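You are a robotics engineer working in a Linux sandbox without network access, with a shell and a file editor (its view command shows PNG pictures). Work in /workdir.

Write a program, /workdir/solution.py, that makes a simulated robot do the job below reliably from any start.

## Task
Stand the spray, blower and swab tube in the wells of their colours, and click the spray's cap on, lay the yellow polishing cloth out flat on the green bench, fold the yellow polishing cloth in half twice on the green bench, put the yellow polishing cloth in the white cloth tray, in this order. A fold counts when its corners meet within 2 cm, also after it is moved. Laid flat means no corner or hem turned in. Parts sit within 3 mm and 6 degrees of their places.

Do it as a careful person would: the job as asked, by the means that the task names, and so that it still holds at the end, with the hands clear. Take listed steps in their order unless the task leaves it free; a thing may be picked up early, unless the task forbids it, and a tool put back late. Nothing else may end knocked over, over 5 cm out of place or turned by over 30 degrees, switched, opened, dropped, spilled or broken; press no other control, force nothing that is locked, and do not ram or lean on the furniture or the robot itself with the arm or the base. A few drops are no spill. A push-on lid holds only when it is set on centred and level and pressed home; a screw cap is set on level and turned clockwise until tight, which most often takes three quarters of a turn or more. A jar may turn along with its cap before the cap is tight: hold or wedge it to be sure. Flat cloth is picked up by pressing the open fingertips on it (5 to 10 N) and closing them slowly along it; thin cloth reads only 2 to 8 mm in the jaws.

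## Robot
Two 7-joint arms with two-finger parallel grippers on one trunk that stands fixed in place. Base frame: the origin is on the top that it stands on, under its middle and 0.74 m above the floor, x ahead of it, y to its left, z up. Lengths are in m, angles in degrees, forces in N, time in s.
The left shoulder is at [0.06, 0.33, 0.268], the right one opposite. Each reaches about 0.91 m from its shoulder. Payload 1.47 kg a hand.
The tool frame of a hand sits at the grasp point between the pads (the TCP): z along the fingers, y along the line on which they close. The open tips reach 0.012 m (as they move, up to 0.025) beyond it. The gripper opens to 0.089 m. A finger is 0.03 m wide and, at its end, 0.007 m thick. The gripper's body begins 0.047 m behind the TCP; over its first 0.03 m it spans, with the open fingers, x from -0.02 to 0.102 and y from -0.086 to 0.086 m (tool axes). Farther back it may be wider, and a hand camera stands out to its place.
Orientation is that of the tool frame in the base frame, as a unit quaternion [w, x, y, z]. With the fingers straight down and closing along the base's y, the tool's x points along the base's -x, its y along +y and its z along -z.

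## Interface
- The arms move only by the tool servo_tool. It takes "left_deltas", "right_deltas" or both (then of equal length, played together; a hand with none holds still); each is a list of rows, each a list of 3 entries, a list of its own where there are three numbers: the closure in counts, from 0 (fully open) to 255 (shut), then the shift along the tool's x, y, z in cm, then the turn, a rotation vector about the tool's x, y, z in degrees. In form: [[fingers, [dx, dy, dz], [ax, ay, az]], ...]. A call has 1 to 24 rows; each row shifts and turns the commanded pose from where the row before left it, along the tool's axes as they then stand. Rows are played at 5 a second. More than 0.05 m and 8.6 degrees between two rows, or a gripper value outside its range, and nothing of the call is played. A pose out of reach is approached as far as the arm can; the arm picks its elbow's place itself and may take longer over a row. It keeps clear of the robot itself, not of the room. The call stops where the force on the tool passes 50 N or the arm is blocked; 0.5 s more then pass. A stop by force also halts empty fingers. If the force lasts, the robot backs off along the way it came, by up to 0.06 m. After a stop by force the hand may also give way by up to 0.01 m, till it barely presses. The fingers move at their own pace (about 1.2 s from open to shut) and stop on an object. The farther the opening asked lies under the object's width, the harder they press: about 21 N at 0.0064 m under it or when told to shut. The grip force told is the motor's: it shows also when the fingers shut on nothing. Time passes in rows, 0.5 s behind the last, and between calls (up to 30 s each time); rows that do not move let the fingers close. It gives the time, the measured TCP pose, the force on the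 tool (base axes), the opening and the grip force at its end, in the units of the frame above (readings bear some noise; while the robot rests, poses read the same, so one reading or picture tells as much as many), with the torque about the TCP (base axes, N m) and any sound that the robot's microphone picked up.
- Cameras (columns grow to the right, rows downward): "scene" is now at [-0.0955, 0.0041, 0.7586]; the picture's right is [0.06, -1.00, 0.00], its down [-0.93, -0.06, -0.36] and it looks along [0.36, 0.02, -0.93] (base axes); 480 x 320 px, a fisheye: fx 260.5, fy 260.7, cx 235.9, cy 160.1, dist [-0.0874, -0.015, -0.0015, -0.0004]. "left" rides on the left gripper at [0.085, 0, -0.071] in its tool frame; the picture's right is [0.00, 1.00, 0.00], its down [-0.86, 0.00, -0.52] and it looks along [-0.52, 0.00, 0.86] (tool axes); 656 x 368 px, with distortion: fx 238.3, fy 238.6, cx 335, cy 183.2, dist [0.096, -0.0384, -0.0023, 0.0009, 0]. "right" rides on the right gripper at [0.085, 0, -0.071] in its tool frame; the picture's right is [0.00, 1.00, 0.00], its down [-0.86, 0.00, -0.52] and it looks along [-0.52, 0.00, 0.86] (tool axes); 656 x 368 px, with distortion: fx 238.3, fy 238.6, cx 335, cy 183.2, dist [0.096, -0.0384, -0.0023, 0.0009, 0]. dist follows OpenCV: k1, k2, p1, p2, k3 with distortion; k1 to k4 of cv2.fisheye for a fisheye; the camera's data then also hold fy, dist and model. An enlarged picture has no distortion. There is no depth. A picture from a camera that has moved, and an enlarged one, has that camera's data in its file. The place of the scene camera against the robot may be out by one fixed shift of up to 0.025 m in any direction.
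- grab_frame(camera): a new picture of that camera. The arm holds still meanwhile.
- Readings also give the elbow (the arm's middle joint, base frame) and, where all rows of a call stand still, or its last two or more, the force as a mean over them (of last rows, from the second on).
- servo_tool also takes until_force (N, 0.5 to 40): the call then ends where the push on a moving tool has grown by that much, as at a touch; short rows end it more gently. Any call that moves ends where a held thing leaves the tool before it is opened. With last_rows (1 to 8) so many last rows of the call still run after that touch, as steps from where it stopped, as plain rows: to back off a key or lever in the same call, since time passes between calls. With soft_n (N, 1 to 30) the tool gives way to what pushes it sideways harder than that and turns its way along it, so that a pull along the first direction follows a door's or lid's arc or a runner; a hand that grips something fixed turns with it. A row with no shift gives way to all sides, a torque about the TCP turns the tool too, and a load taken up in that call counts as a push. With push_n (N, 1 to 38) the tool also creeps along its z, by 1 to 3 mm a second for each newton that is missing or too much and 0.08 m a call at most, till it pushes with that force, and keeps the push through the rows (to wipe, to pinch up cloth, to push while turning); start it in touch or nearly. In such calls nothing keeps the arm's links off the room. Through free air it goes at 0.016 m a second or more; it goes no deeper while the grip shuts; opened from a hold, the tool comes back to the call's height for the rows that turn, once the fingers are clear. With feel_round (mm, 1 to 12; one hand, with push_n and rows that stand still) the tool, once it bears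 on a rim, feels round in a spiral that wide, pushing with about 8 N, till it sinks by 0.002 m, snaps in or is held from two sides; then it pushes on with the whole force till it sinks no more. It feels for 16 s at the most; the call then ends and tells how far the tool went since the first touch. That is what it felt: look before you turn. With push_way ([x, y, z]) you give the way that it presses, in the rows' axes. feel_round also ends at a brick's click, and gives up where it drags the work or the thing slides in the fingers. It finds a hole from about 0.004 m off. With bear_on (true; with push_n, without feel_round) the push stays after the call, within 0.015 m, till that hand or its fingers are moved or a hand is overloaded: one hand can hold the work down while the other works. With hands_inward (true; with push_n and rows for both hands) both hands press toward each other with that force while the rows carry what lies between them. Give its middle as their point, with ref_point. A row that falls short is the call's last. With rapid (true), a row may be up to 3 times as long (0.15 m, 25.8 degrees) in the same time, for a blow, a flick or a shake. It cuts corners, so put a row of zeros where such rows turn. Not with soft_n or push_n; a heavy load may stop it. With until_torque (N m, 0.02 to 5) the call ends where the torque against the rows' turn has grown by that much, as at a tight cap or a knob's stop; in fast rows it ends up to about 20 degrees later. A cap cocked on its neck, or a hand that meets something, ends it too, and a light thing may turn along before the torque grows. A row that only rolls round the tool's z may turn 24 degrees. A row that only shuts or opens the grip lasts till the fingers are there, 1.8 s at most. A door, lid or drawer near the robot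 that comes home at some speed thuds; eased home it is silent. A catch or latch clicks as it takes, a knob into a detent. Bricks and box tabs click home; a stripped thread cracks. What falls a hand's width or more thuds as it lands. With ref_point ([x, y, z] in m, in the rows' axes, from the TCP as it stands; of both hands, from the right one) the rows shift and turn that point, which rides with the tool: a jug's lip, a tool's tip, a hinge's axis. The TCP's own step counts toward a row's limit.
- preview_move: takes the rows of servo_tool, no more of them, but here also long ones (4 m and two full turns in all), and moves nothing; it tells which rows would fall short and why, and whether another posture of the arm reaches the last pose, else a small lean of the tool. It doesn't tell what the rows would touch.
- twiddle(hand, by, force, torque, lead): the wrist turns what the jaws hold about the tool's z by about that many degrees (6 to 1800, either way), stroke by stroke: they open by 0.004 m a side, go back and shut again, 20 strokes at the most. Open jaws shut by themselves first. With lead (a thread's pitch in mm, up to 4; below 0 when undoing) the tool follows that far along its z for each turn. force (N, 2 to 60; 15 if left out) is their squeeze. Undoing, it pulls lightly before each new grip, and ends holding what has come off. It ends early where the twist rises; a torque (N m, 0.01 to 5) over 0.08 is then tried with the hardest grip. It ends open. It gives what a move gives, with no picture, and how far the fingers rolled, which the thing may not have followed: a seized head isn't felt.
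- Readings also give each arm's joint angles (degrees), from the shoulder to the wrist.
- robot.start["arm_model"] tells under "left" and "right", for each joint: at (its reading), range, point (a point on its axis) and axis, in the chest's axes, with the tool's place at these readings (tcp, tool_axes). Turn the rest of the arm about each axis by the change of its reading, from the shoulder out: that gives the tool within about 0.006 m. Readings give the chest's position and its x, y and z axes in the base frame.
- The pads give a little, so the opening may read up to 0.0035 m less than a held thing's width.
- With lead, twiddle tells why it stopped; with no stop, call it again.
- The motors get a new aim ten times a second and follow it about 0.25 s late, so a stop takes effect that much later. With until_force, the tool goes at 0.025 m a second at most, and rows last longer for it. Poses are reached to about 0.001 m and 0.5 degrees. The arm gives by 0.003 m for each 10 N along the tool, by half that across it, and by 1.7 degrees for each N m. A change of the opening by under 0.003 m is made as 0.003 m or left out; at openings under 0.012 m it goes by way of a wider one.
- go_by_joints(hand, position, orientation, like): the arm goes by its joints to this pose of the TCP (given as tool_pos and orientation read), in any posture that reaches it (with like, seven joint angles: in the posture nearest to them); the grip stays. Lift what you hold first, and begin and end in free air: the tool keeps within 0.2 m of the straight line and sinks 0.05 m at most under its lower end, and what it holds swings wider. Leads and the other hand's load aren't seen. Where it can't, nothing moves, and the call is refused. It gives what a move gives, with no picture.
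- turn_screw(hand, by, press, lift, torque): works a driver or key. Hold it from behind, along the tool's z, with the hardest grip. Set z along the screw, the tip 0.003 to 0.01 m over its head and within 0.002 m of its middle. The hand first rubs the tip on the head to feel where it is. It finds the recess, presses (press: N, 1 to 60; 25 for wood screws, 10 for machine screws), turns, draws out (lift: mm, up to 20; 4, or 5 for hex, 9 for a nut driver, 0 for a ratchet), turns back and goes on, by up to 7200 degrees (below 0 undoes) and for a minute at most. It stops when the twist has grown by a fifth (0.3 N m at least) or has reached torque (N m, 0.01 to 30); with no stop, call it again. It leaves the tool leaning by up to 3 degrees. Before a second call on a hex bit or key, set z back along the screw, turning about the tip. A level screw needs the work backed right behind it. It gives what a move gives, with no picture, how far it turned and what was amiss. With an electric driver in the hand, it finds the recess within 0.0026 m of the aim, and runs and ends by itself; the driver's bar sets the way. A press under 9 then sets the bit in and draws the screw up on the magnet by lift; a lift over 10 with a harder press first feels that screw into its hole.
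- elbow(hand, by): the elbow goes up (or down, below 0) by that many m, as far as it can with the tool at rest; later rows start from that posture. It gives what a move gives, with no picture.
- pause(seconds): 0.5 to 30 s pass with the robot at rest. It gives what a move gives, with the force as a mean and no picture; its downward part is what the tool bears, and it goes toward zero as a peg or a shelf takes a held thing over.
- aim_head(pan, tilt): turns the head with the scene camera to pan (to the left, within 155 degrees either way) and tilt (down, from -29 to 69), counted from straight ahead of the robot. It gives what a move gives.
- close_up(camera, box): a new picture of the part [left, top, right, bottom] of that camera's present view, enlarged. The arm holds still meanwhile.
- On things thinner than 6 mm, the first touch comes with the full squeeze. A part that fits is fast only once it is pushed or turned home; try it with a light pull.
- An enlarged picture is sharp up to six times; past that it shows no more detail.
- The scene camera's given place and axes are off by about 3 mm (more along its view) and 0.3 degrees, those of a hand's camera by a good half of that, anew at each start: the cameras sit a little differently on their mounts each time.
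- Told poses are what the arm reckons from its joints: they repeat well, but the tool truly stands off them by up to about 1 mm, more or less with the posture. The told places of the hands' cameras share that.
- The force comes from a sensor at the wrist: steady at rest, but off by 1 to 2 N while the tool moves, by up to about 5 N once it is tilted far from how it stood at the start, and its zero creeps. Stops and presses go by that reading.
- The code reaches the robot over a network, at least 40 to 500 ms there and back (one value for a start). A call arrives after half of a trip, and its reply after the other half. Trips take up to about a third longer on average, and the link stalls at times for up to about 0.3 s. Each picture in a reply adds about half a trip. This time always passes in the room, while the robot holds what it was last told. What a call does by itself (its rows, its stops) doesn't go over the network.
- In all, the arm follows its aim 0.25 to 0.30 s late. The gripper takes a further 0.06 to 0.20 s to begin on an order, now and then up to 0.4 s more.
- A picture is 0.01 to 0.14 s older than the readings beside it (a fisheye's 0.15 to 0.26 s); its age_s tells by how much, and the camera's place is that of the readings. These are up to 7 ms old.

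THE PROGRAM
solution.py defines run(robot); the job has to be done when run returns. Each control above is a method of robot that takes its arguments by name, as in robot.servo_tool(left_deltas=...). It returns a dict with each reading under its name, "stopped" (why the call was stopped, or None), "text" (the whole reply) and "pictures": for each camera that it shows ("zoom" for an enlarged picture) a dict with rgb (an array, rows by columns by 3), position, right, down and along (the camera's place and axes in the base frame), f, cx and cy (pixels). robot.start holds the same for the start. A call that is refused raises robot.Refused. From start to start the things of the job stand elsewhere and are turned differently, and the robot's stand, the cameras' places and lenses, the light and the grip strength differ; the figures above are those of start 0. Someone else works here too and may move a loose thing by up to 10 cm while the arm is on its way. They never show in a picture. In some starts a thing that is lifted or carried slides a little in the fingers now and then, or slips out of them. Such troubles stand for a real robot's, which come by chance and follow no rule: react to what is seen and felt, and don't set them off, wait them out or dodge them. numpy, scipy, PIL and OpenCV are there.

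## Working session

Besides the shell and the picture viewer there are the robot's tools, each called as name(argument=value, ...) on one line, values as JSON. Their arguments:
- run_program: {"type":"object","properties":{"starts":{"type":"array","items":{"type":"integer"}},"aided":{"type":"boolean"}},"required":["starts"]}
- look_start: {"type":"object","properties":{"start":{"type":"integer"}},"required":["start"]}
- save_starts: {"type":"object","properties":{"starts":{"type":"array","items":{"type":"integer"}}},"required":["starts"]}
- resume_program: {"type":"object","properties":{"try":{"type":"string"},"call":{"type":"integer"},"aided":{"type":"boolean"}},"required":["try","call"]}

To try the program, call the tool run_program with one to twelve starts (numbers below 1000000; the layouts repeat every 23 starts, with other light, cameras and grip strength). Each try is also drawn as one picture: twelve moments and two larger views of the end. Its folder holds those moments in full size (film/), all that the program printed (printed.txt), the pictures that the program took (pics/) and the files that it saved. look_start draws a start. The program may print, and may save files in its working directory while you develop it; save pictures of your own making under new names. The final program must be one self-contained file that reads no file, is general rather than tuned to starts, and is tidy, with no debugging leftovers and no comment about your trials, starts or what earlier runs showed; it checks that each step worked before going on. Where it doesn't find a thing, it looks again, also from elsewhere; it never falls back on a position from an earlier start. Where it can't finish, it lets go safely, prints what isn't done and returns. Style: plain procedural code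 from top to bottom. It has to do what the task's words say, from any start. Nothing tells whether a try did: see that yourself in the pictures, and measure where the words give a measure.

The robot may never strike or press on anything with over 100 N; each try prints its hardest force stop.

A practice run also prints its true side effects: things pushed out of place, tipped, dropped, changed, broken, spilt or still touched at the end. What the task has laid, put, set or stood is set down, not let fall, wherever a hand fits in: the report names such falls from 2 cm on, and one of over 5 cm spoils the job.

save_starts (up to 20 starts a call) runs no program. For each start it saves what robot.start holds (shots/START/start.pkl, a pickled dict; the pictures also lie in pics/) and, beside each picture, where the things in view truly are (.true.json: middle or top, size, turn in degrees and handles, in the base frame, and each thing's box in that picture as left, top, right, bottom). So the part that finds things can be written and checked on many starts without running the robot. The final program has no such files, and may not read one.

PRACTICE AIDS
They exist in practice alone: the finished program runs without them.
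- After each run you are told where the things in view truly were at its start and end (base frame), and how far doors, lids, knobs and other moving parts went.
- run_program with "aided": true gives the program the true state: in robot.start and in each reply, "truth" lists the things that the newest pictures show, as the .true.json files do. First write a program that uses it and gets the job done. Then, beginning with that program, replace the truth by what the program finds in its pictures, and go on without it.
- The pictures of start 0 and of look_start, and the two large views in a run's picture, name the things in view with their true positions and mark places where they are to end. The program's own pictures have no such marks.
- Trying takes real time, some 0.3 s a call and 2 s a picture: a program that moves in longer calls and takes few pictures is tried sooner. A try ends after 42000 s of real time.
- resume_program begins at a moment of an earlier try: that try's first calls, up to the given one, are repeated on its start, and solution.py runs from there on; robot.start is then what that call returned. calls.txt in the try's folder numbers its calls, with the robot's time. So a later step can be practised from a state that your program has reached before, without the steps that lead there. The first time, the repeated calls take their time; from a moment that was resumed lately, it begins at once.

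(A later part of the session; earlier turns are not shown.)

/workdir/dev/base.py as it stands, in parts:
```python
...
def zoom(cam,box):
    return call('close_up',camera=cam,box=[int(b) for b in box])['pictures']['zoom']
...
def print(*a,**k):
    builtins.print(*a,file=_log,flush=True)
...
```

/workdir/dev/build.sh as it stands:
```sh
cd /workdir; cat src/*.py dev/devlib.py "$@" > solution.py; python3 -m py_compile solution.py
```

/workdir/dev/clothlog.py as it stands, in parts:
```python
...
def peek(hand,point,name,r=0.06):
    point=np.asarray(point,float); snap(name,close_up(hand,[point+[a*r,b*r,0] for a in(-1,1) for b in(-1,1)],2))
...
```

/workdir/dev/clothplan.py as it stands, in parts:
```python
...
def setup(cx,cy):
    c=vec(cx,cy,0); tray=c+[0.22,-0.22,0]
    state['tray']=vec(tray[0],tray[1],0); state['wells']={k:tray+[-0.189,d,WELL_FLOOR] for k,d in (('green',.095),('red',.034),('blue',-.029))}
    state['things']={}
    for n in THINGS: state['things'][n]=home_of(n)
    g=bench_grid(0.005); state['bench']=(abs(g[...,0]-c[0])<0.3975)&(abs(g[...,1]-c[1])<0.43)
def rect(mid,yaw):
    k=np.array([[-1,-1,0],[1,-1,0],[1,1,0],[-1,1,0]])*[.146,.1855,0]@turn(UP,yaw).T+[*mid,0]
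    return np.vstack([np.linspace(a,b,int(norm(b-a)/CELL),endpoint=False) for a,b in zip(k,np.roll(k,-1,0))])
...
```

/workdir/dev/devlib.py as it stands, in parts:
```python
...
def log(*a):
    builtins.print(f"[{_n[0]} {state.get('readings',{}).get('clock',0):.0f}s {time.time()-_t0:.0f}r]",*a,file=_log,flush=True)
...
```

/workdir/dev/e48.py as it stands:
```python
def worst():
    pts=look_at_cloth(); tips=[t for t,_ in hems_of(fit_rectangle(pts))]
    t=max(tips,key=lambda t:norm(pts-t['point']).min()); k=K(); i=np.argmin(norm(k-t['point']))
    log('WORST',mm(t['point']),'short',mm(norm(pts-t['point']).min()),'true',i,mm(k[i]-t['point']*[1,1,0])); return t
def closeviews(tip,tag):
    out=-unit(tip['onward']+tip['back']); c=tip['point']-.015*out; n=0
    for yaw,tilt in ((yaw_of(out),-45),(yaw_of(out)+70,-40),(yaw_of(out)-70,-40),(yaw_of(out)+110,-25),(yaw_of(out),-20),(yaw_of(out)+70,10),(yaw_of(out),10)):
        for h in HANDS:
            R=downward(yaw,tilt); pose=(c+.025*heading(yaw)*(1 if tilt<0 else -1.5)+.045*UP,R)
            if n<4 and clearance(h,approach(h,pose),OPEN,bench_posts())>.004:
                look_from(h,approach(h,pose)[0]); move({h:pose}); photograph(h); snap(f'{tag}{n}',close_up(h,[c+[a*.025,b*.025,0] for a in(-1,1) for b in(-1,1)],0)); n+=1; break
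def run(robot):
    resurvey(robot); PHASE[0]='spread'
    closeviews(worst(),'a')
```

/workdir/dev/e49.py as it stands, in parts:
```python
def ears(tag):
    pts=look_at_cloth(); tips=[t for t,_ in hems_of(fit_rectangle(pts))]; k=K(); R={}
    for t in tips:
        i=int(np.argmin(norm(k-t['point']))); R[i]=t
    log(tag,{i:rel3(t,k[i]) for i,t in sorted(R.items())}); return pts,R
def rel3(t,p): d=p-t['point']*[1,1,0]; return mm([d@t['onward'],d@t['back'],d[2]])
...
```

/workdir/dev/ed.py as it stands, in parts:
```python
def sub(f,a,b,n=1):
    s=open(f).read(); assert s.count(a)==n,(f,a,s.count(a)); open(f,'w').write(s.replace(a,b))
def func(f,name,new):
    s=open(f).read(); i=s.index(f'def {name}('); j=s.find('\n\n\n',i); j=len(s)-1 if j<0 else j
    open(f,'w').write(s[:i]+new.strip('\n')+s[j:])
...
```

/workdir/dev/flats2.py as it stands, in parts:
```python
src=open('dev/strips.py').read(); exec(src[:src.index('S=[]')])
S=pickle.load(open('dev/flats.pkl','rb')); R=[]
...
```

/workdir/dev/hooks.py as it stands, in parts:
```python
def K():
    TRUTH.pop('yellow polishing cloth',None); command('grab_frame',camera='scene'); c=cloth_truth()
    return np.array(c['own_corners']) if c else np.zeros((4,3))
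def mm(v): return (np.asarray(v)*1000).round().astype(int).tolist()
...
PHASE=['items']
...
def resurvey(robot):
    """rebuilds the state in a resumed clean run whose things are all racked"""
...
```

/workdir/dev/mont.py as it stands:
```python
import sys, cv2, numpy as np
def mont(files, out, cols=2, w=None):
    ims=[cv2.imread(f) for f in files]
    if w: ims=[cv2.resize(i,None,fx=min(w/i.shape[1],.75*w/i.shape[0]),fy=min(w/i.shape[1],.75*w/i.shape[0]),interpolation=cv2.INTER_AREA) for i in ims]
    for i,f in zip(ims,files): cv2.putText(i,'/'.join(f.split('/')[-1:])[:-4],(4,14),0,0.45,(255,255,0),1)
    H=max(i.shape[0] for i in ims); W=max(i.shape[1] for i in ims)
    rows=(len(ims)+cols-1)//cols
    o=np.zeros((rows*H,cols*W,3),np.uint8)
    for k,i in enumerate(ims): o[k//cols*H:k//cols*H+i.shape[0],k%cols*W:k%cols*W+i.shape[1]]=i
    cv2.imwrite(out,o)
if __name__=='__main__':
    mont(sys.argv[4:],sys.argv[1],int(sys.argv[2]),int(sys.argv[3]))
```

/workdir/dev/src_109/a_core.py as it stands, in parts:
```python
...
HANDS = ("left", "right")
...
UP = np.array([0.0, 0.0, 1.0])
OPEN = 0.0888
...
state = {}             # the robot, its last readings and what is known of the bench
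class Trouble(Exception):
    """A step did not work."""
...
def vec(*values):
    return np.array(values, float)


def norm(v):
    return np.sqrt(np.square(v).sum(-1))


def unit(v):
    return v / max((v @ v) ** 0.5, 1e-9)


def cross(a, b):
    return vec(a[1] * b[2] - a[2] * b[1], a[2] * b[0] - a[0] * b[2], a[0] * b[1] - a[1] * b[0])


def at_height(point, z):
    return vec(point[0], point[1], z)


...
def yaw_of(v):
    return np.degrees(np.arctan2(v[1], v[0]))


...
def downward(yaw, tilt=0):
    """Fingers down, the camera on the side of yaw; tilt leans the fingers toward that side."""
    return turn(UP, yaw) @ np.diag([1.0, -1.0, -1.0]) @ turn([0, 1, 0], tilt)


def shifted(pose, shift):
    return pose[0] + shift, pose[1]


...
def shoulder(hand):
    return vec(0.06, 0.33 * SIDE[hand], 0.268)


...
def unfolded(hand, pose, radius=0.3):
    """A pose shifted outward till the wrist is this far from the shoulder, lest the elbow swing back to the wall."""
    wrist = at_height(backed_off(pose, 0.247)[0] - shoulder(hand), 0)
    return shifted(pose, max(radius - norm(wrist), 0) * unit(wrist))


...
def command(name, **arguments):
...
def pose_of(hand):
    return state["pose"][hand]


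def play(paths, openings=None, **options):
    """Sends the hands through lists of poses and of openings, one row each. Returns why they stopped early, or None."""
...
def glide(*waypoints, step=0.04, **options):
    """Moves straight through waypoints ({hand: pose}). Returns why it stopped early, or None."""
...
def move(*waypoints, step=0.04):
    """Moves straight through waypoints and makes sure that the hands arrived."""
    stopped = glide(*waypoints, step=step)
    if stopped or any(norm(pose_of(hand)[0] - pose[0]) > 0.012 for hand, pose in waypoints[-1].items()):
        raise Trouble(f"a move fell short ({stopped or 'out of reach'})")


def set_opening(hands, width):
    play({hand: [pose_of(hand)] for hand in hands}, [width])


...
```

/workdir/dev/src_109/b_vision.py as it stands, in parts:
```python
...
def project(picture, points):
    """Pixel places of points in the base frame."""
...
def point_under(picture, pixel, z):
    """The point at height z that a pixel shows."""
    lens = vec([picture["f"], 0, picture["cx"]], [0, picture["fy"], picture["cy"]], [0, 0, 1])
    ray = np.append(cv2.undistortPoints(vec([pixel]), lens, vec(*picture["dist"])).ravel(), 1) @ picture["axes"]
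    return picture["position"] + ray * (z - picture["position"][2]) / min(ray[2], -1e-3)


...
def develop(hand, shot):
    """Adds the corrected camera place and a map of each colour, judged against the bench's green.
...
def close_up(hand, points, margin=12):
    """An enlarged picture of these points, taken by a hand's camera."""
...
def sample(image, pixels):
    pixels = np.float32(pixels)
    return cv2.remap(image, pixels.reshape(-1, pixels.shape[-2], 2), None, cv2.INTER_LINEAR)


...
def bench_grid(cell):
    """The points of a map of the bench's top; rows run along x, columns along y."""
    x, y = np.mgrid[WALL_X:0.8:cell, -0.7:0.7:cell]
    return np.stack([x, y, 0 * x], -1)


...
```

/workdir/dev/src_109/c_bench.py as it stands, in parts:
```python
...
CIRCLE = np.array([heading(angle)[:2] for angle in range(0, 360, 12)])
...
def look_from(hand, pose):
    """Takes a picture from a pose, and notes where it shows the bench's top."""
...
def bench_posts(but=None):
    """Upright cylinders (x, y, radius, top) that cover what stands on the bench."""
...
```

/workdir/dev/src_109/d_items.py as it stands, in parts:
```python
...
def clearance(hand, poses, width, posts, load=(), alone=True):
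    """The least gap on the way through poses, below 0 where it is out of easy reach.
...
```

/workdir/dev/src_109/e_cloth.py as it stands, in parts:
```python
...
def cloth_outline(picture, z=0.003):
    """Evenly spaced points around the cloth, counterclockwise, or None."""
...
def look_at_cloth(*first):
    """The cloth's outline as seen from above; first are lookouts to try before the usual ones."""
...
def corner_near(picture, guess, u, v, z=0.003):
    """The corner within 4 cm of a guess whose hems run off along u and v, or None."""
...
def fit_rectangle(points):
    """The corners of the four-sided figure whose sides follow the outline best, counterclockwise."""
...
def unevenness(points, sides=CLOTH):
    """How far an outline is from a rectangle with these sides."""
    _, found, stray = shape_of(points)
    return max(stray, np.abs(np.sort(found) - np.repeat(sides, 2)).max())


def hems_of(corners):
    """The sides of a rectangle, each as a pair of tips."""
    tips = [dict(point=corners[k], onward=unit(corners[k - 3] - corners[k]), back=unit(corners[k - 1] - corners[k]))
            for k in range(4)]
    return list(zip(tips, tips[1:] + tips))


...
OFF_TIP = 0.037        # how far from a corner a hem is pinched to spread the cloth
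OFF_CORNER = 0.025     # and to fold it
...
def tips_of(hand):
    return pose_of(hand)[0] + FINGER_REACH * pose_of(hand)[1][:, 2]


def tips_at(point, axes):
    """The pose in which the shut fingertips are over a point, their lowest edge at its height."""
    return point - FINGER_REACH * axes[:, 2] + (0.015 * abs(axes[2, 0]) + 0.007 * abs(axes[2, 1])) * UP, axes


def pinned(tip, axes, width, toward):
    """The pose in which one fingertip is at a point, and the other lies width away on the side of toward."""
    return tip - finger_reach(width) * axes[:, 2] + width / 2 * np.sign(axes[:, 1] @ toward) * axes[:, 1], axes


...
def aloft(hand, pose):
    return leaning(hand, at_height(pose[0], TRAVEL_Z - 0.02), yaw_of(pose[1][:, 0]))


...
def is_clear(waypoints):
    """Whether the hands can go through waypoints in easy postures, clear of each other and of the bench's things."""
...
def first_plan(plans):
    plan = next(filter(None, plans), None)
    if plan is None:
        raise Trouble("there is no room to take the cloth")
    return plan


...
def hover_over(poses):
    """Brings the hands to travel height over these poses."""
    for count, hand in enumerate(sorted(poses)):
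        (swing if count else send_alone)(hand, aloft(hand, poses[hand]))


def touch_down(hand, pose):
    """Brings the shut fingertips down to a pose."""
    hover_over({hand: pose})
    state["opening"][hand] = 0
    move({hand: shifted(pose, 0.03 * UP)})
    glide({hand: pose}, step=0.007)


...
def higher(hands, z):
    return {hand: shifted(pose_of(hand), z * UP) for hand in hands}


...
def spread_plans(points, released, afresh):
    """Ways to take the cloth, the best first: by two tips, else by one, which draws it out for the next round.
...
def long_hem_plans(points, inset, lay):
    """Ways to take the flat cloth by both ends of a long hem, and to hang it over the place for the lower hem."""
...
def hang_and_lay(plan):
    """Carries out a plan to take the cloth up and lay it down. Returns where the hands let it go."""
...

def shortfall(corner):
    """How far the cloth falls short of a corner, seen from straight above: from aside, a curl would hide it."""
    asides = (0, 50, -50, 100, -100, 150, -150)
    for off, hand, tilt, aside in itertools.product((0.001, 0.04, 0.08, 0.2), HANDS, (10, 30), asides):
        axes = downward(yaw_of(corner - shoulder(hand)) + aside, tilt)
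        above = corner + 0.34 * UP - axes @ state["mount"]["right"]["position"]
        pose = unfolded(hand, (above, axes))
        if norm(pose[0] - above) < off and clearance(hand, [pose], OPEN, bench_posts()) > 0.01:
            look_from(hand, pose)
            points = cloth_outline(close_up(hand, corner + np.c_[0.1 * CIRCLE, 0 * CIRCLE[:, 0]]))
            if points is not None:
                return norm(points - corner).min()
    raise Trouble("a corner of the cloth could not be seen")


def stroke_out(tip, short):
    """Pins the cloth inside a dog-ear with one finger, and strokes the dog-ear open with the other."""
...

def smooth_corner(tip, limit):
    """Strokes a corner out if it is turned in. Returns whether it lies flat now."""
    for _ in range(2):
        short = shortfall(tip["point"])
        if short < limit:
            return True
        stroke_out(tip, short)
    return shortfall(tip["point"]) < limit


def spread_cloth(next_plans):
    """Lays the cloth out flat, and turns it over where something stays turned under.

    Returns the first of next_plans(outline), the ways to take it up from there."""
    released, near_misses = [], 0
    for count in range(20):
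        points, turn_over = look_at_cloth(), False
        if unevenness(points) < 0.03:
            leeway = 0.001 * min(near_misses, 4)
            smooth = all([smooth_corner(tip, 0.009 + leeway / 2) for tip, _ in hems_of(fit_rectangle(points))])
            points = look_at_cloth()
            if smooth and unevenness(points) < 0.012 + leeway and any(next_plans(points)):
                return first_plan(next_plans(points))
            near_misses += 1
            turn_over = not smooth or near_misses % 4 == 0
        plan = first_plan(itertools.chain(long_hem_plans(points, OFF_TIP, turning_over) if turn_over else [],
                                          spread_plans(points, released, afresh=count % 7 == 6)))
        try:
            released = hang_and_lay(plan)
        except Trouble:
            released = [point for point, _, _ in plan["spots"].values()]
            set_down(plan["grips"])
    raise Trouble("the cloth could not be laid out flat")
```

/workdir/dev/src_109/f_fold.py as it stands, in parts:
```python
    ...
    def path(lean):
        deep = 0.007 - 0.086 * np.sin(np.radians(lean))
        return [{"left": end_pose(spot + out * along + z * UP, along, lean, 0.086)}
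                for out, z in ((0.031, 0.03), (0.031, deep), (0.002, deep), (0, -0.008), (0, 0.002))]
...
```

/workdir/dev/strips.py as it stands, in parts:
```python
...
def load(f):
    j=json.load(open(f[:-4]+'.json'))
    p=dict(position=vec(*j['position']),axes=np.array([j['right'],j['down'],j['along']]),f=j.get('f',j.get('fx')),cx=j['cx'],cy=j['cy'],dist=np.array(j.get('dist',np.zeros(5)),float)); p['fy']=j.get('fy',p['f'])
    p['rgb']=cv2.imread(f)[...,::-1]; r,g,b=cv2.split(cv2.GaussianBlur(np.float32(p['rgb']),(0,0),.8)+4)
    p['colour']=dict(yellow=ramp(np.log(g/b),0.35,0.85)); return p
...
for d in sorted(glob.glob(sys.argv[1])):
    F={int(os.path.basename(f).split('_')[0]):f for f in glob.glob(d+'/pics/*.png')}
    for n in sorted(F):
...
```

```bash
cd /workdir; cut -c1-220 runs/111_start134/log.txt; python3 dev/mont.py m.png 4 390 runs/111_start134/a?.png runs/111_start134/s[0-9]*.png
```

```text
[13 978s 15r] free [ 0.13   0.605 -0.039  0.495] [ 0.0011  0.0022 -0.0009]
[16 982s 17r] shape [364, 288, 372, 293] 15 open 0.97 [[295, 398], [297, 34], [585, 34], [588, 406]] miss [1, 15, 2, 10] off [3, 25, 3, 18]
[17 982s 18r] first {0: [2, -2, 2], 1: [13, 13, 1], 2: [-3, 0, 1], 3: [15, 20, 1]}
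[17 982s 18r] TURN
[24 1001s 39r] pinch left 0.0029
[29 1011s 72r] pinch right 0.0038
[31 1019s 105r] ELBOW left [-0.0771, 0.2649, 0.5238] [-9.4, -36.0, 52.1, 120.3, 27.6, 84.4, 33.9] [0.2556, 0.0001, 0.3127]
[32 1020s 112r] ELBOW left [-0.0779, 0.2659, 0.5241] [-9.0, -36.2, 51.6, 120.3, 27.6, 84.6, 33.8] [0.2543, 0.0005, 0.3146]
[32 1020s 112r] STOP servo_tool stopped in row 3 (right hand): touch
[32 1020s 112r] stretch 0.384
[46 1051s 188r] shape [187, 370, 186, 369] 16 open 0.62 [[212, 245], [223, 59], [593, 68], [581, 253]] miss [6, 1, 1, 16] off [97, 7, 1, 65]
[54 1071s 211r] pinch right 0.0029
[59 1082s 250r] pinch left 0.0019
[62 1091s 286r] STOP servo_tool stopped in row 4 (left hand): touch
[62 1091s 286r] stretch 0.394
[75 1123s 367r] shape [377, 273, 357, 271] 14 open 0.91 [[305, 395], [311, 18], [584, 35], [576, 393]] miss [14, 6, 5, 2] off [29, 4, 15, 15]
[76 1123s 367r] turned {0: [3, -1, 1], 1: [15, -4, 14], 2: [-15, 2, 5], 3: [23, 17, 22]}
[102 1164s 400r] STROKED 3 5 0 under finger [23, 17, 22] released [23, 17, 22] later [23, 17, 22]
[113 1187s 428r] STROKED 3 5 8 under finger [23, 17, 22] released [22, 16, 22] later [22, 16, 22]
[124 1203s 444r] STROKED 3 25 0 under finger [22, 16, 22] released [19, 14, 21] later [19, 14, 21]
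[132 1214s 454r] STOP pause stopped (left hand): the arm was blocked (arm near the robot's body)
[136 1220s 461r] STROKED 3 25 8 under finger [19, 14, 21] released [18, 12, 20] later [18, 12, 20]
[142 1229s 467r] shape [377, 273, 358, 272] 9 open 0.91 [[305, 395], [312, 18], [584, 35], [577, 393]] miss [9, 6, 5, 2] off [22, 4, 15, 15]
[143 1229s 468r] stroked {0: [3, -1, 1], 1: [15, -4, 14], 2: [-15, 2, 5], 3: [18, 12, 20]}
[150 1249s 490r] pinch left 0.0029
[155 1259s 530r] pinch right 0.0029
[157 1265s 553r] STOP servo_tool stopped in row 4 (right hand): touch
[157 1265s 553r] stretch 0.39
[170 1298s 626r] shape [369, 279, 372, 291] 10 open 0.96 [[283, 407], [297, 38], [575, 44], [574, 415]] miss [5, 3, 10, 3] off [17, 4, 14, 3]
[171 1298s 627r] relaid {0: [2, -3, 7], 1: [13, 3, 14], 2: [2, 2, 9], 3: [14, 10, 19]}
```

View /workdir/m.png

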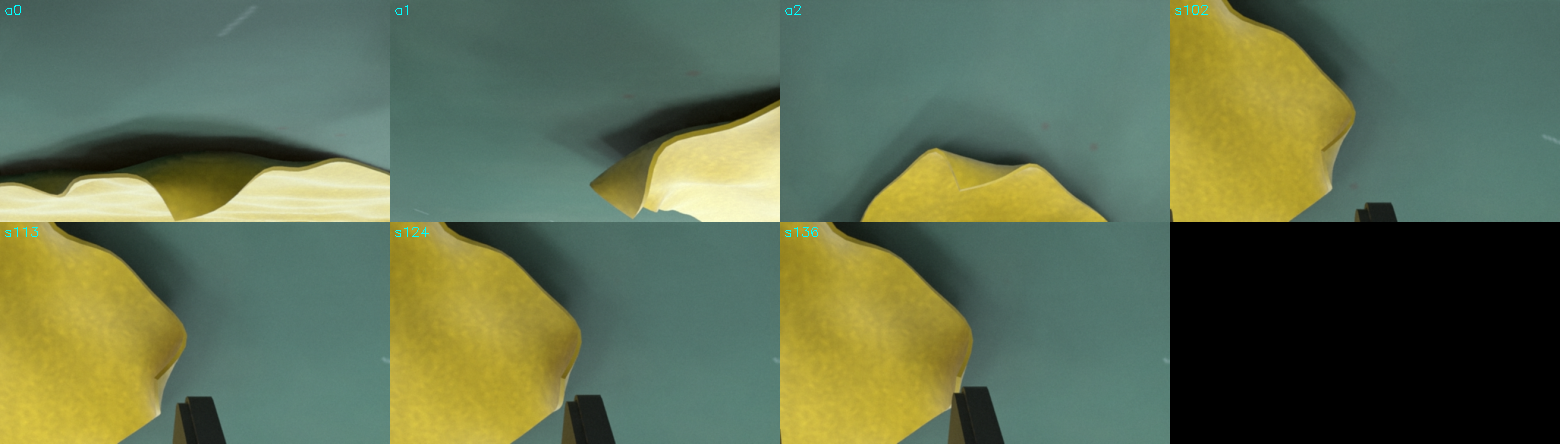

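```bash
cd /workdir && cat > dev/e50.py <<'E'
def iron(tip,i,trials):
    out=-unit(tip['onward']+tip['back']); depth=.06
    for hand, own in itertools.product(HANDS, (0, 180)):
        pose = tips_at(tip["point"]*[1,1,0] - depth * out + 0.003 * UP, downward(yaw_of(out) + own))
        if is_clear([{hand: shifted(pose, depth * out)}, {hand: pose}, {hand: aloft(hand, pose)}]):
            touch_down(hand,pose)
            for force,hold in trials:
                move({hand:shifted(pose,.03*UP)}); glide({hand:pose},{hand:shifted(pose,(depth-.02)*out)},step=.007)
                play({hand:[pose_of(hand)]*6},push_n=force,bear_on=True); a=rel3(tip,K()[i])
                if hold: command('pause',seconds=hold)
                glide(higher([hand],.04),step=.01); b=rel3(tip,K()[i]); command('pause',seconds=3)
                log('IRONED',i,force,hold,'under finger',a,'released',b,'later',rel3(tip,K()[i]))
            return
def run(robot):
    resurvey(robot); PHASE[0]='spread'
    pts,R=ears('first')
    rel=hang_and_lay(first_plan(long_hem_plans(pts,OFF_TIP,turning_over)))
    hang_and_lay(first_plan(spread_plans(look_at_cloth(),rel,False)))
    pts,R=ears('turned')
    iron(R[3],3,((4,0),(4,0),(4,8),(4,28),(20,0),(20,10)))
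    iron(R[1],1,((20,0),(20,0),(4,28)))
    pts,R=ears('stroked')
E
sh dev/build.sh dev/clothlog.py dev/hooks.py dev/e48.py dev/e49.py dev/e50.py
```

```text
(no output)
```

resume_program(try="109_start134", call=435, aided=true)

```text
start 134: the program ran to its end; ended at 1344 s after 165 calls; force stops 1, the hardest at 50 N; side effects: none; picture: runs/112_start134/film.png
truly, at the start (base frame, m): cleaner spray middle [0.1, -0.163, 0.055], turned -161.0 degrees; dust blower middle [0.336, -0.329, 0.063], turned -29.0 degrees; swab tube middle [0.531, -0.327, 0.045], turned -180.0 degrees; yellow polishing cloth middle [0.355, 0.182, 0.015], its own corners [[0.393, 0.137, 0.001], [0.463, 0.152, 0.015], [0.268, 0.284, 0.002], [0.252, 0.098, 0.001]], 27% lying open; green bench top [0.21, 0.05, 0.0], turned 90.0 degrees; white cloth tray top [0.43, -0.17, 0.004], turned 90.0 degrees; white cloth tray middle [0.43, -0.17, 0.013], turned 90.0 degrees
truly, at the end (base frame, m): cleaner spray middle [0.24, -0.199, 0.06], turned -162.0 degrees; dust blower middle [0.241, -0.135, 0.068], turned -29.0 degrees; swab tube middle [0.239, -0.075, 0.05], turned -150.0 degrees; spray cap middle [0.24, -0.199, 0.106], turned -66.0 degrees; yellow polishing cloth middle [0.475, 0.172, 0.002], its own corners [[0.604, 0.371, 0.001], [0.317, 0.34, 0.009], [0.345, -0.018, 0.009], [0.623, 0.01, 0.016]], 97% lying open; green bench top [0.21, 0.05, 0.0], turned 90.0 degrees; white cloth tray top [0.43, -0.17, 0.004], turned 90.0 degrees; white cloth tray middle [0.43, -0.17, 0.013], turned 90.0 degrees
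```

```bash
cd /workdir; cut -c1-220 runs/112_start134/log.txt | grep -v "pinch\|stretch\|touch"
```

```text
[13 979s 16r] free [ 0.13   0.605 -0.039  0.495] [ 0.0013  0.0022 -0.0009]
[16 982s 18r] shape [364, 288, 372, 293] 15 open 0.97 [[295, 398], [297, 34], [585, 34], [588, 406]] miss [2, 15, 2, 11] off [3, 25, 3, 18]
[17 982s 19r] first {0: [2, -2, 2], 1: [12, 13, 1], 2: [-3, 0, 1], 3: [15, 20, 1]}
[17 982s 19r] TURN
[31 1020s 106r] ELBOW left [-0.072, 0.269, 0.5279] [-8.5, -34.7, 51.5, 120.1, 26.8, 84.1, 34.6] [0.2564, 0.0001, 0.3131]
[32 1022s 113r] ELBOW left [-0.0779, 0.2709, 0.525] [-7.4, -35.8, 50.9, 120.6, 27.0, 84.3, 34.3] [0.2509, 0.0005, 0.3143]
[46 1053s 186r] shape [184, 369, 191, 379] 5 open 0.64 [[210, 240], [218, 56], [586, 55], [588, 246]] miss [5, 2, 2, 3] off [96, 6, 4, 62]
[76 1125s 369r] shape [367, 253, 375, 273] 17 open 0.88 [[298, 397], [326, 31], [578, 40], [571, 415]] miss [4, 1, 14, 5] off [21, 20, 18, 5]
[77 1125s 369r] turned {0: [5, 0, 1], 1: [12, -17, 9], 2: [-16, 12, 1], 3: [14, 10, 19]}
[88 1145s 396r] IRONED 3 4 0 under finger [2, -5, 21] released [1, -5, 21] later [1, -5, 21]
[96 1158s 417r] IRONED 3 4 0 under finger [2, -6, 21] released [0, -6, 21] later [0, -6, 21]
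[105 1180s 462r] IRONED 3 4 8 under finger [1, -7, 20] released [0, -7, 21] later [0, -7, 21]
[114 1222s 545r] IRONED 3 4 28 under finger [1, -8, 20] released [0, -8, 21] later [0, -8, 21]
[122 1235s 566r] IRONED 3 20 0 under finger [-23, -34, 21] released [-23, -33, 19] later [-23, -33, 19]
[131 1260s 628r] IRONED 3 20 10 under finger [-32, -45, 16] released [-31, -43, 16] later [-31, -43, 16]
[138 1275s 642r] STOP servo_tool stopped in row 2 (left hand): the force on the tool passed its limit at 50 N (the readings are from after the 
[143 1281s 648r] IRONED 1 20 0 under finger [58, 15, 9] released [58, 15, 9] later [58, 15, 9]
[151 1295s 660r] IRONED 1 20 0 under finger [58, 15, 9] released [58, 15, 9] later [58, 15, 9]
[160 1337s 691r] IRONED 1 4 28 under finger [58, 15, 9] released [58, 15, 9] later [58, 15, 9]
[164 1342s 696r] shape [369, 291, 377, 286] 14 open 0.97 [[321, 346], [343, -23], [634, -4], [606, 372]] miss [2, 5, 14, 4] off [7, 5, 18, 2]
[165 1342s 697r] stroked {0: [2, 0, 1], 1: [6, -4, 9], 2: [2, 5, 9], 3: [15, 10, 16]}
```

```bash
cd /workdir && cat > dev/e50.py <<'E'
def iron(tip,i,trials,depth=.046):
    out=-unit(tip['onward']+tip['back']); w=None
    def dz(): a=rel3(tip,K()[i]); return round((a[0]+a[1])*.707),a[2]
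    for hand, own in itertools.product(HANDS[::-1] if tip['point'][1]<.1 else HANDS, (90, -90)):
        pose = tips_at(tip["point"]*[1,1,0] - depth * out + 0.004 * UP, downward(yaw_of(out) + own))
        if is_clear([{hand: shifted(pose, depth * out)}, {hand: pose}, {hand: aloft(hand, pose)}]):
            hover_over({hand:pose})
            for force,hold in trials:
                state['opening'][hand]=0; move({hand:shifted(pose,.03*UP)}); set_opening([hand],0); glide({hand:pose},step=.007)
                play({hand:[pose_of(hand)]*4},push_n=4,bear_on=True); tips,axes=tips_of(hand),pose_of(hand)[1]
                if w is None:
                    T=[dz()]
                    for w in np.arange(.012,.042,.004):
                        play({hand:[pinned(at_height(tips,tips[2]),axes,w,out)]*2},[w]*2,push_n=4,bear_on=True); T.append((mm(w),dz()))
                        if T[-1][1][1]<4: break
                    log(T); peek(hand,tip['point']-.015*out,f's{_n[0]}',.025)
                else:
                    W=np.r_[np.linspace(.012,w,6),w]; play({hand:[pinned(tips,axes,x,out) for x in W]},W,push_n=4,bear_on=True)
                if force>4: play({hand:[pose_of(hand)]*6},push_n=force,bear_on=True)
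                a=dz()
                if hold: command('pause',seconds=hold)
                glide(higher([hand],.035),step=.01); b=dz()
                log('IRONED',i,force,hold,'under finger',a,'released',b)
            return
def run(robot):
    resurvey(robot); PHASE[0]='spread'
    pts,R=ears('first')
    rel=hang_and_lay(first_plan(long_hem_plans(pts,OFF_TIP,turning_over)))
    hang_and_lay(first_plan(spread_plans(look_at_cloth(),rel,False)))
    pts,R=ears('turned')
    iron(R[3],3,((4,0),(4,8),(4,28),(15,0),(15,10)))
    iron(R[1],1,((15,0),(4,15)))
    pts,R=ears('stroked')
E
sh dev/build.sh dev/clothlog.py dev/hooks.py dev/e48.py dev/e49.py dev/e50.py
```

```text
(no output)
```

resume_program(try="109_start134", call=435, aided=true)

```text
start 134: the program ran to its end; ended at 1311 s after 176 calls; force stops 0; side effects: none; picture: runs/113_start134/film.png
truly, at the start (base frame, m): cleaner spray middle [0.1, -0.163, 0.055], turned -161.0 degrees; dust blower middle [0.336, -0.329, 0.063], turned -29.0 degrees; swab tube middle [0.531, -0.327, 0.045], turned -180.0 degrees; yellow polishing cloth middle [0.355, 0.182, 0.015], its own corners [[0.393, 0.137, 0.001], [0.463, 0.152, 0.015], [0.268, 0.284, 0.002], [0.252, 0.098, 0.001]], 27% lying open; green bench top [0.21, 0.05, 0.0], turned 90.0 degrees; white cloth tray top [0.43, -0.17, 0.004], turned 90.0 degrees; white cloth tray middle [0.43, -0.17, 0.013], turned 90.0 degrees
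truly, at the end (base frame, m): cleaner spray middle [0.24, -0.199, 0.06], turned -162.0 degrees; dust blower middle [0.241, -0.135, 0.068], turned -29.0 degrees; swab tube middle [0.239, -0.075, 0.05], turned -150.0 degrees; spray cap middle [0.24, -0.199, 0.106], turned -66.0 degrees; yellow polishing cloth middle [0.442, 0.206, 0.002], its own corners [[0.563, 0.41, 0.001], [0.281, 0.372, 0.009], [0.32, 0.005, 0.001], [0.602, 0.043, 0.016]], 98% lying open; green bench top [0.21, 0.05, 0.0], turned 90.0 degrees; white cloth tray top [0.43, -0.17, 0.004], turned 90.0 degrees; white cloth tray middle [0.43, -0.17, 0.013], turned 90.0 degrees
```

```bash
cd /workdir; cut -c1-260 runs/113_start134/log.txt | grep -v "pinch\|stretch\|touch\|ELBOW"
```

```text
[13 978s 15r] free [ 0.13   0.605 -0.039  0.495] [ 0.0012  0.0018 -0.001 ]
[16 982s 17r] shape [364, 288, 373, 294] 15 open 0.97 [[295, 398], [297, 34], [585, 34], [588, 407]] miss [1, 15, 3, 11] off [3, 25, 3, 19]
[17 982s 18r] first {0: [2, -2, 2], 1: [13, 14, 1], 2: [-3, 0, 1], 3: [15, 20, 1]}
[17 982s 18r] TURN
[48 1054s 197r] shape [187, 368, 185, 379] 7 open 0.65 [[216, 249], [224, 62], [593, 64], [595, 248]] miss [7, 2, 1, 2] off [100, 7, 3, 60]
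[78 1126s 388r] shape [370, 289, 377, 267] 15 open 0.94 [[284, 402], [289, 32], [577, 55], [549, 430]] miss [4, 5, 15, 4] off [8, 3, 17, 3]
[79 1126s 388r] turned {0: [3, 1, 1], 1: [4, 7, 10], 2: [-2, 2, 1], 3: [15, 9, 17]}
[102 1152s 438r] [(18, 17), (12, (21, 20)), (16, (14, 18)), (20, (11, 17)), (24, (7, 17)), (28, (4, 15)), (32, (-4, 7)), (36, (-4, 7)), (40, (-8, 3))]
[106 1155s 445r] IRONED 3 4 0 under finger (-8, 3) released (0, 15)
[115 1174s 482r] IRONED 3 4 8 under finger (-12, 6) released (-6, 15)
[124 1214s 567r] IRONED 3 4 28 under finger (-16, 15) released (-23, 16)
[132 1227s 595r] STOP servo_tool stopped in row 4 (right hand): the held thing left the tool
[133 1227s 596r] IRONED 3 15 0 under finger (-25, 18) released (-26, 16)
[143 1250s 642r] IRONED 3 15 10 under finger (-27, 18) released (-27, 16)
[157 1271s 672r] [(26, 12), (12, (23, 10)), (16, (21, 10)), (20, (13, 1))]
[162 1276s 685r] IRONED 1 15 0 under finger (15, 1) released (18, 9)
[171 1303s 742r] IRONED 1 4 15 under finger (12, 1) released (17, 9)
[175 1310s 748r] shape [371, 288, 376, 287] 7 open 0.98 [[280, 375], [322, 6], [608, 37], [565, 411]] miss [0, 3, 7, 3] off [3, 2, 9, 2]
[176 1310s 749r] stroked {0: [2, 0, 1], 1: [3, 1, 9], 2: [-2, -1, 1], 3: [7, 5, 16]}
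```

```bash
cd /workdir; cat > dev/flats3.py <<'E'
src=open('dev/strips.py').read(); exec(src[:src.index('S=[]')])
V=[]; tot=0; fa=0
for d in sorted(glob.glob('runs/09[147]_start*')+glob.glob('runs/109_start*')):
    F={int(os.path.basename(f).split('_')[0]):f for f in glob.glob(d+'/pics/*zoom.png')}; c=None
    for n in sorted(F):
        if n<130: continue
        j=json.load(open(F[n][:-4]+'.json'))
        if j['position'][2]>.45:
            pts=cloth_outline(load(F[n])); c=fit_rectangle(pts) if pts is not None and unevenness(pts)<.034 else None
        elif c is not None and abs(j['position'][2]-.343)<.006:
            p=load(F[n]); i=np.argmin(norm(c-point_under(p,np.array(p['rgb'].shape[1::-1])/2,0)))
            u,v=unit(c[i-1]-c[i]),unit(c[i-3]-c[i]); o=cloth_outline(p); out=-unit(u+v)
            if o is None: continue
            cap=o[o@out>(o@out).max()-.004]; w=1000*np.ptp(cap@cross(UP,out)); s=norm(o-c[i]).min()*1000; tot+=1; fa+=w<=17 and s>10
            if w>17:
                t=np.arange(-.012,.048,.00064); g=c[i]+t[:,None,None]*u+t[:,None]*v
                im=np.ascontiguousarray(np.uint8(sample(np.float32(p['rgb']),project(p,g)))[...,::-1])
                cv2.putText(im,f"{d[-3:]}:{n}",(26,74),0,.38,(0,0,0),1); cv2.putText(im,f"s{s:.0f} w{w:.0f}",(26,88),0,.42,(0,0,0),1); V.append(im)
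C=16; print(tot,len(V),'sharp but short',fa); V+=[0*V[0]]*(-len(V)%C)
cv2.imwrite('m.png',np.vstack([np.hstack(V[i:i+C]) for i in range(0,len(V),C)]))
E
python3 dev/flats3.py
```

```text
450 59 sharp but short 78
```

View /workdir/m.png

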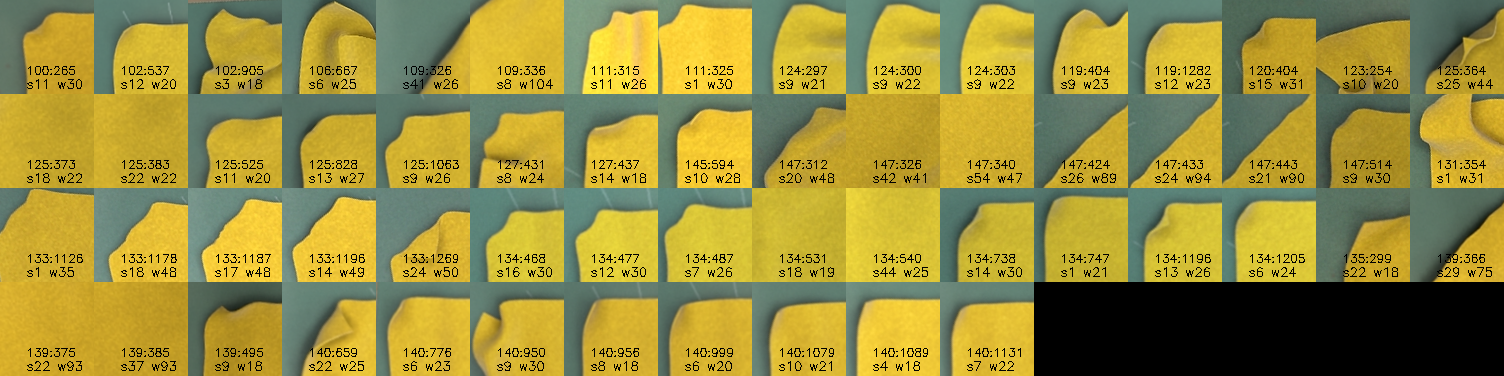

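```bash
cd /workdir && cat > dev/lower.py <<'E'
src=open('dev/strips.py').read(); exec(src[:src.index('S=[]')])
def full(f):
    p=load(f); state['pose']['left']=(p['position'],np.eye(3)); state['mount'].clear()
    return develop('left',dict(p,right=p['axes'][0],down=p['axes'][1],along=p['axes'][2]))
V=[]; R=[]
for d in sorted(glob.glob('runs/09[147]_start*')+glob.glob('runs/109_start*')):
    F={int(os.path.basename(f).split('_')[0]):f for f in glob.glob(d+'/pics/*.png')}; N=sorted(F)
    for k,n in enumerate(N[:-4]):
        if n>130 and F[n].endswith('t.png') and F.get(n+1,'').endswith('t.png') and F[N[k+3]].endswith('zoom.png'):
            pts=cloth_outline(load(F[N[k+3]]))
            if pts is None: continue
            c=fit_rectangle(pts); c=np.roll(c,-np.argmin(c@[1,1,0]),0)*[1,1,0]; far=.605 if c[1][0]>.56 else .555; free_area=lambda:(0.13,far,0,.5)
            for f in (F[n],F[n+1]):
                p=full(f); i=int(p['position'][0]>.4); u,v=vec(1-2*i,0,0),vec(0,1,0); q=corner_near(p,c[i],u,v,.002)
                if q is None: continue
                steps=np.arange(0,.03,.001); y=sample(p['colour']['yellow'],project(p,[q+.002*UP+steps[:,None]*unit(u+v)]))[0]; s=(y<.45).sum()
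                t=np.arange(-.012,.048,.0008); g=q+.002*UP+t[:,None,None]*u+t[:,None]*v
                im=np.ascontiguousarray(np.uint8(sample(np.float32(p['rgb']),project(p,g)))[...,::-1]); im[15,15]=(0,0,255)
                cv2.putText(im,f"{d[-3:]}:{n}",(16,58),0,.36,(0,0,0),1); cv2.putText(im,f"s{s}",(26,71),0,.42,(0,0,0),1); V.append((s,im))
            free_area=lambda:(0.13,.65,0,.5)
V=[im for s,im in sorted(V,key=lambda v:-v[0])]
C=20; print(len(V)); V+=[0*V[0]]*(-len(V)%C)
cv2.imwrite('m.png',np.vstack([np.hstack(V[i:i+C]) for i in range(0,len(V),C)]))
E
python3 dev/lower.py
```

```text
118
```

View /workdir/m.png

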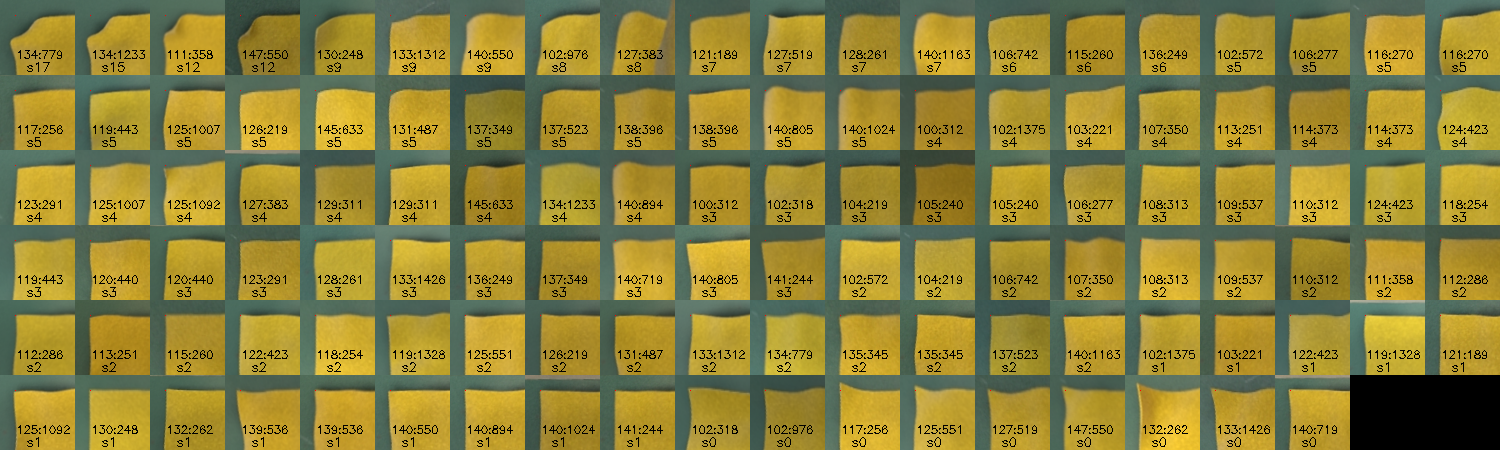

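```bash
cd /workdir && cat dev/clothplan.py
```

```text
exec(open('/workdir/dev/off.py').read())
def setup(cx,cy):
    c=vec(cx,cy,0); tray=c+[0.22,-0.22,0]
    state['tray']=vec(tray[0],tray[1],0); state['wells']={k:tray+[-0.189,d,WELL_FLOOR] for k,d in (('green',.095),('red',.034),('blue',-.029))}
    state['things']={}
    for n in THINGS: state['things'][n]=home_of(n)
    g=bench_grid(0.005); state['bench']=(abs(g[...,0]-c[0])<0.3975)&(abs(g[...,1]-c[1])<0.43)
def rect(mid,yaw):
    k=np.array([[-1,-1,0],[1,-1,0],[1,1,0],[-1,1,0]])*[.146,.1855,0]@turn(UP,yaw).T+[*mid,0]
    return np.vstack([np.linspace(a,b,int(norm(b-a)/CELL),endpoint=False) for a,b in zip(k,np.roll(k,-1,0))])
def why(waypoints):
    posts=bench_posts()
    for h in waypoints[0]:
        for i in range(len(waypoints)):
            p=waypoints[i][h]
            if posture(h,p) is None: return f'{h} wp{i}/{len(waypoints)} no posture {p[0].round(3)} yaw {yaw_of(p[1][:,0]):.0f}'
            c=clearance(h,[w[h] for w in waypoints[max(i-1,0):i+1]],PINCH,posts)
            if c<0.004: return f'{h} wp{i}/{len(waypoints)} clearance {c:.3f} {p[0].round(3)} yaw {yaw_of(p[1][:,0]):.0f} J {posture(h,p)[0].round()}'
    for i,point in enumerate(waypoints):
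        a,b=(arm_spheres(h,point[h]) for h in HANDS)
        g=(norm(a[:, None, :3] - b[:, :3]) - a[:, None, 3] - b[:, 3]).min()
        if g<0.012: return f'arms wp{i}/{len(waypoints)} {g:.3f}'
    return 'ok'
if __name__=='__main__' and sys.argv[1]=='one':
    setup(.16,0); print(free_area(),lower_hem())
    _c=is_clear
    def is_clear(w):
        print('  ',why(w)); return _c(w)
    for p in long_hem_plans(rect((.382,.166),0),OFF_CORNER,turning_back): print(p and p['grips'])
if sys.argv[1]=='all':
    rng=np.random.default_rng(0)
    for b in ((.21,.05),(.21,0),(.16,-.05),(.16,0),(.21,-.05),(.16,.05)):
        setup(*b); g=bench_grid(0.005); state['bench']=(abs(g[...,0]-b[0])<0.4025)&(abs(g[...,1]-b[1])<0.4425)
        _,far,right,left=free_area(); out=[]
        for yaw,L in ((0,.29),(90,.37)):
            r=''
            for k in range(10):
                P=rect((far-.03-L/2+rng.normal(0,.008),(right+left)/2-.01+rng.normal(0,.012)),yaw+rng.normal(0,3))
                r+=''.join('.X'[not any(p)] for p in (long_hem_plans(P,OFF_CORNER,turning_back),long_hem_plans(P,OFF_TIP,turning_over),spread_plans(P,[],False)))+' '
            out.append(r)
        print(b,out,flush=True)
def load_zoom(d,n):
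    import json
    j=json.load(open(f'{d}/pics/{n:03d}_zoom.json')); im=cv2.imread(f'{d}/pics/{n:03d}_zoom.png')[...,::-1]
    shot=dict(rgb=im,position=vec(*j['position']),right=j['right'],down=j['down'],along=j['along'],f=j.get('f',j.get('fx')),cx=j['cx'],cy=j['cy'])
    state['pose']['left']=(vec(0.48, 0.16, 0.42), downward(0, 5)); return develop('left',shot)
def armgap(point):
    a,b=(arm_spheres(h,point[h]) for h in HANDS); G=norm(a[:, None, :3] - b[:, :3]) - a[:, None, 3] - b[:, 3]
    i,j=np.unravel_index(G.argmin(),G.shape); return round(G.min()*1000),int(i),int(j)
if sys.argv[1]=='pic':
    b=eval(sys.argv[3]); setup(*b); g=bench_grid(0.005); state['bench']=(abs(g[...,0]-b[0])<0.4025)&(abs(g[...,1]-b[1])<0.4425)
    for n in sys.argv[4:]:
        P=cloth_outline(load_zoom(sys.argv[2],int(n)))
        for k,p in enumerate(filter(None,spread_plans(P,[],False))):
            print(n,{h:(q[0].round(3).tolist(),round(yaw_of(q[1][:,0]))) for h,q in p['poses'].items()})
            if len(p['poses'])==2:
                h1,h2=p['poses']; Q=p['poses']; A={h:aloft(h,Q[h]) for h in Q}
                print('  first',[armgap({h1:between(A[h1],Q[h1],s),h2:A[h2]}) for s in np.linspace(0,1,5)])
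                print('  second',[armgap({h2:between(A[h2],Q[h2],s),h1:Q[h1]}) for s in np.linspace(0,1,5)])
            if k==3: break
```

```bash
cd /workdir && cat >> dev/clothplan.py <<'E'
if sys.argv[1]=='hems':
    for b in ((.21,.05),(.21,0),(.16,-.05),(.16,0),(.21,-.05)):
        setup(*b); g=bench_grid(0.005); state['bench']=(abs(g[...,0]-b[0])<0.4025)&(abs(g[...,1]-b[1])<0.4425)
        _,far,right,left=free_area()
        for yaw,L in ((0,.29),(90,.37)):
            P=rect((far-.03-L/2,(right+left)/2-.01),yaw)
            print(b,yaw,[p and {h:(s[0][:2].round(2).tolist(),p['grips'][h][1]) for h,s in p['spots'].items()} for p in long_hem_plans(P,OFF_CORNER,turning_back)])
E
python3 dev/clothplan.py hems
```

```text
(0.21, 0.05) 0 [{'left': ([0.33, 0.38], 0), 'right': ([0.33, 0.05], 0)}, None, None, None]
(0.21, 0.05) 90 [{'left': ([0.23, 0.11], 0), 'right': ([0.56, 0.11], 0)}, None, None, None]
(0.21, 0) 0 [{'left': ([0.33, 0.33], 0), 'right': ([0.33, 0.0], 0)}, None, None, None]
(0.21, 0) 90 [{'left': ([0.23, 0.06], 0), 'right': ([0.56, 0.06], 0)}, None, None, None]
(0.16, -0.05) 0 [None, None, None, {'right': ([0.49, -0.05], 0), 'left': ([0.49, 0.28], 0)}]
(0.16, -0.05) 90 [{'left': ([0.18, 0.01], 0), 'right': ([0.51, 0.01], 0)}, {'right': ([0.18, 0.01], 0), 'left': ([0.51, 0.01], 0)}, None, None]
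(0.16, 0) 0 [None, None, None, {'right': ([0.49, 0.0], 0), 'left': ([0.49, 0.33], 0)}]
(0.16, 0) 90 [{'left': ([0.18, 0.06], 0), 'right': ([0.51, 0.06], 0)}, {'right': ([0.18, 0.06], 0), 'left': ([0.51, 0.06], 0)}, None, None]
(0.21, -0.05) 0 [{'left': ([0.33, 0.28], 0), 'right': ([0.33, -0.05], 0)}, None, None, None]
(0.21, -0.05) 90 [{'left': ([0.23, 0.01], 0), 'right': ([0.56, 0.01], 0)}, None, None, None]
```

```bash
cd /workdir && python3 - <<'E'
exec(open('dev/ed.py').read())
func(e,'shortfall','''def look_at_corner(tip):
    """How far the cloth falls short of a corner, and how broad its tip is there.

    It is seen from straight above: from aside, a curl would hide that."""
    corner, out = tip["point"], -unit(tip["onward"] + tip["back"])
    asides = (0, 50, -50, 100, -100, 150, -150)
    for off, hand, tilt, aside in itertools.product((0.001, 0.04, 0.08, 0.2), HANDS, (10, 30), asides):
        axes = downward(yaw_of(corner - shoulder(hand)) + aside, tilt)
        above = corner + 0.34 * UP - axes @ state["mount"]["right"]["position"]
        pose = unfolded(hand, (above, axes))
        if norm(pose[0] - above) < off and clearance(hand, [pose], OPEN, bench_posts()) > 0.01:
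            look_from(hand, pose)
            points = cloth_outline(close_up(hand, corner + np.c_[0.1 * CIRCLE, 0 * CIRCLE[:, 0]]))
            if points is not None:
                outermost = points[points @ out > (points @ out).max() - 0.004]
                return norm(points - corner).min(), np.ptp(outermost @ cross(UP, out))
    raise Trouble("a corner of the cloth could not be seen")
''')
func(e,'smooth_corner','''def smooth_corners(points, broadest):
    """Strokes out the corners that are turned in. Returns the cloth's outline then, and whether all lie open.

    Its crease may leave a stroked corner curled up a little, with a tip that looks up to this broad."""
    all_open = True
    for corner in fit_rectangle(points):
        for strokes in range(3):
            tip, _ = min(hems_of(fit_rectangle(points)), key=lambda hem: norm(hem[0]["point"] - corner))
            short, breadth = look_at_corner(tip)
            is_open = short < 0.01 + 0.002 * strokes and breadth < (broadest if strokes else 0.019)
            if is_open or strokes == 2:
                break
            stroke_out(tip, max(short, breadth / 2 - 0.002))
            points = look_at_cloth()
        all_open = all_open and is_open
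    return points, all_open
''')
sub(e,'''            leeway = 0.001 * min(near_misses, 4)
            smooth = all([smooth_corner(tip, 0.009 + leeway / 2) for tip, _ in hems_of(fit_rectangle(points))])
            points = look_at_cloth()
            if smooth and unevenness(points) < 0.012 + leeway and any(next_plans(points)):''','''            points, smooth = smooth_corners(points, 0.025 + 0.001 * np.clip(near_misses - 3, 0, 4))
            if smooth and unevenness(points) < 0.012 + 0.001 * min(near_misses, 4) and any(next_plans(points)):''')
# insist moves up, to the first fold
s=open(f).read() if '/' in f else None
print(f)
E
cat dev/ed.py
```

```text
src/f_fold.py
def sub(f,a,b,n=1):
    s=open(f).read(); assert s.count(a)==n,(f,a,s.count(a)); open(f,'w').write(s.replace(a,b))
def func(f,name,new):
    s=open(f).read(); i=s.index(f'def {name}('); j=s.find('\n\n\n',i); j=len(s)-1 if j<0 else j
    open(f,'w').write(s[:i]+new.strip('\n')+s[j:])
a='src/a_core.py'; b='src/b_vision.py'; c='src/c_bench.py'; d='src/d_items.py'; e='src/e_cloth.py'; f='src/f_fold.py'; z='src/z_main.py'
```

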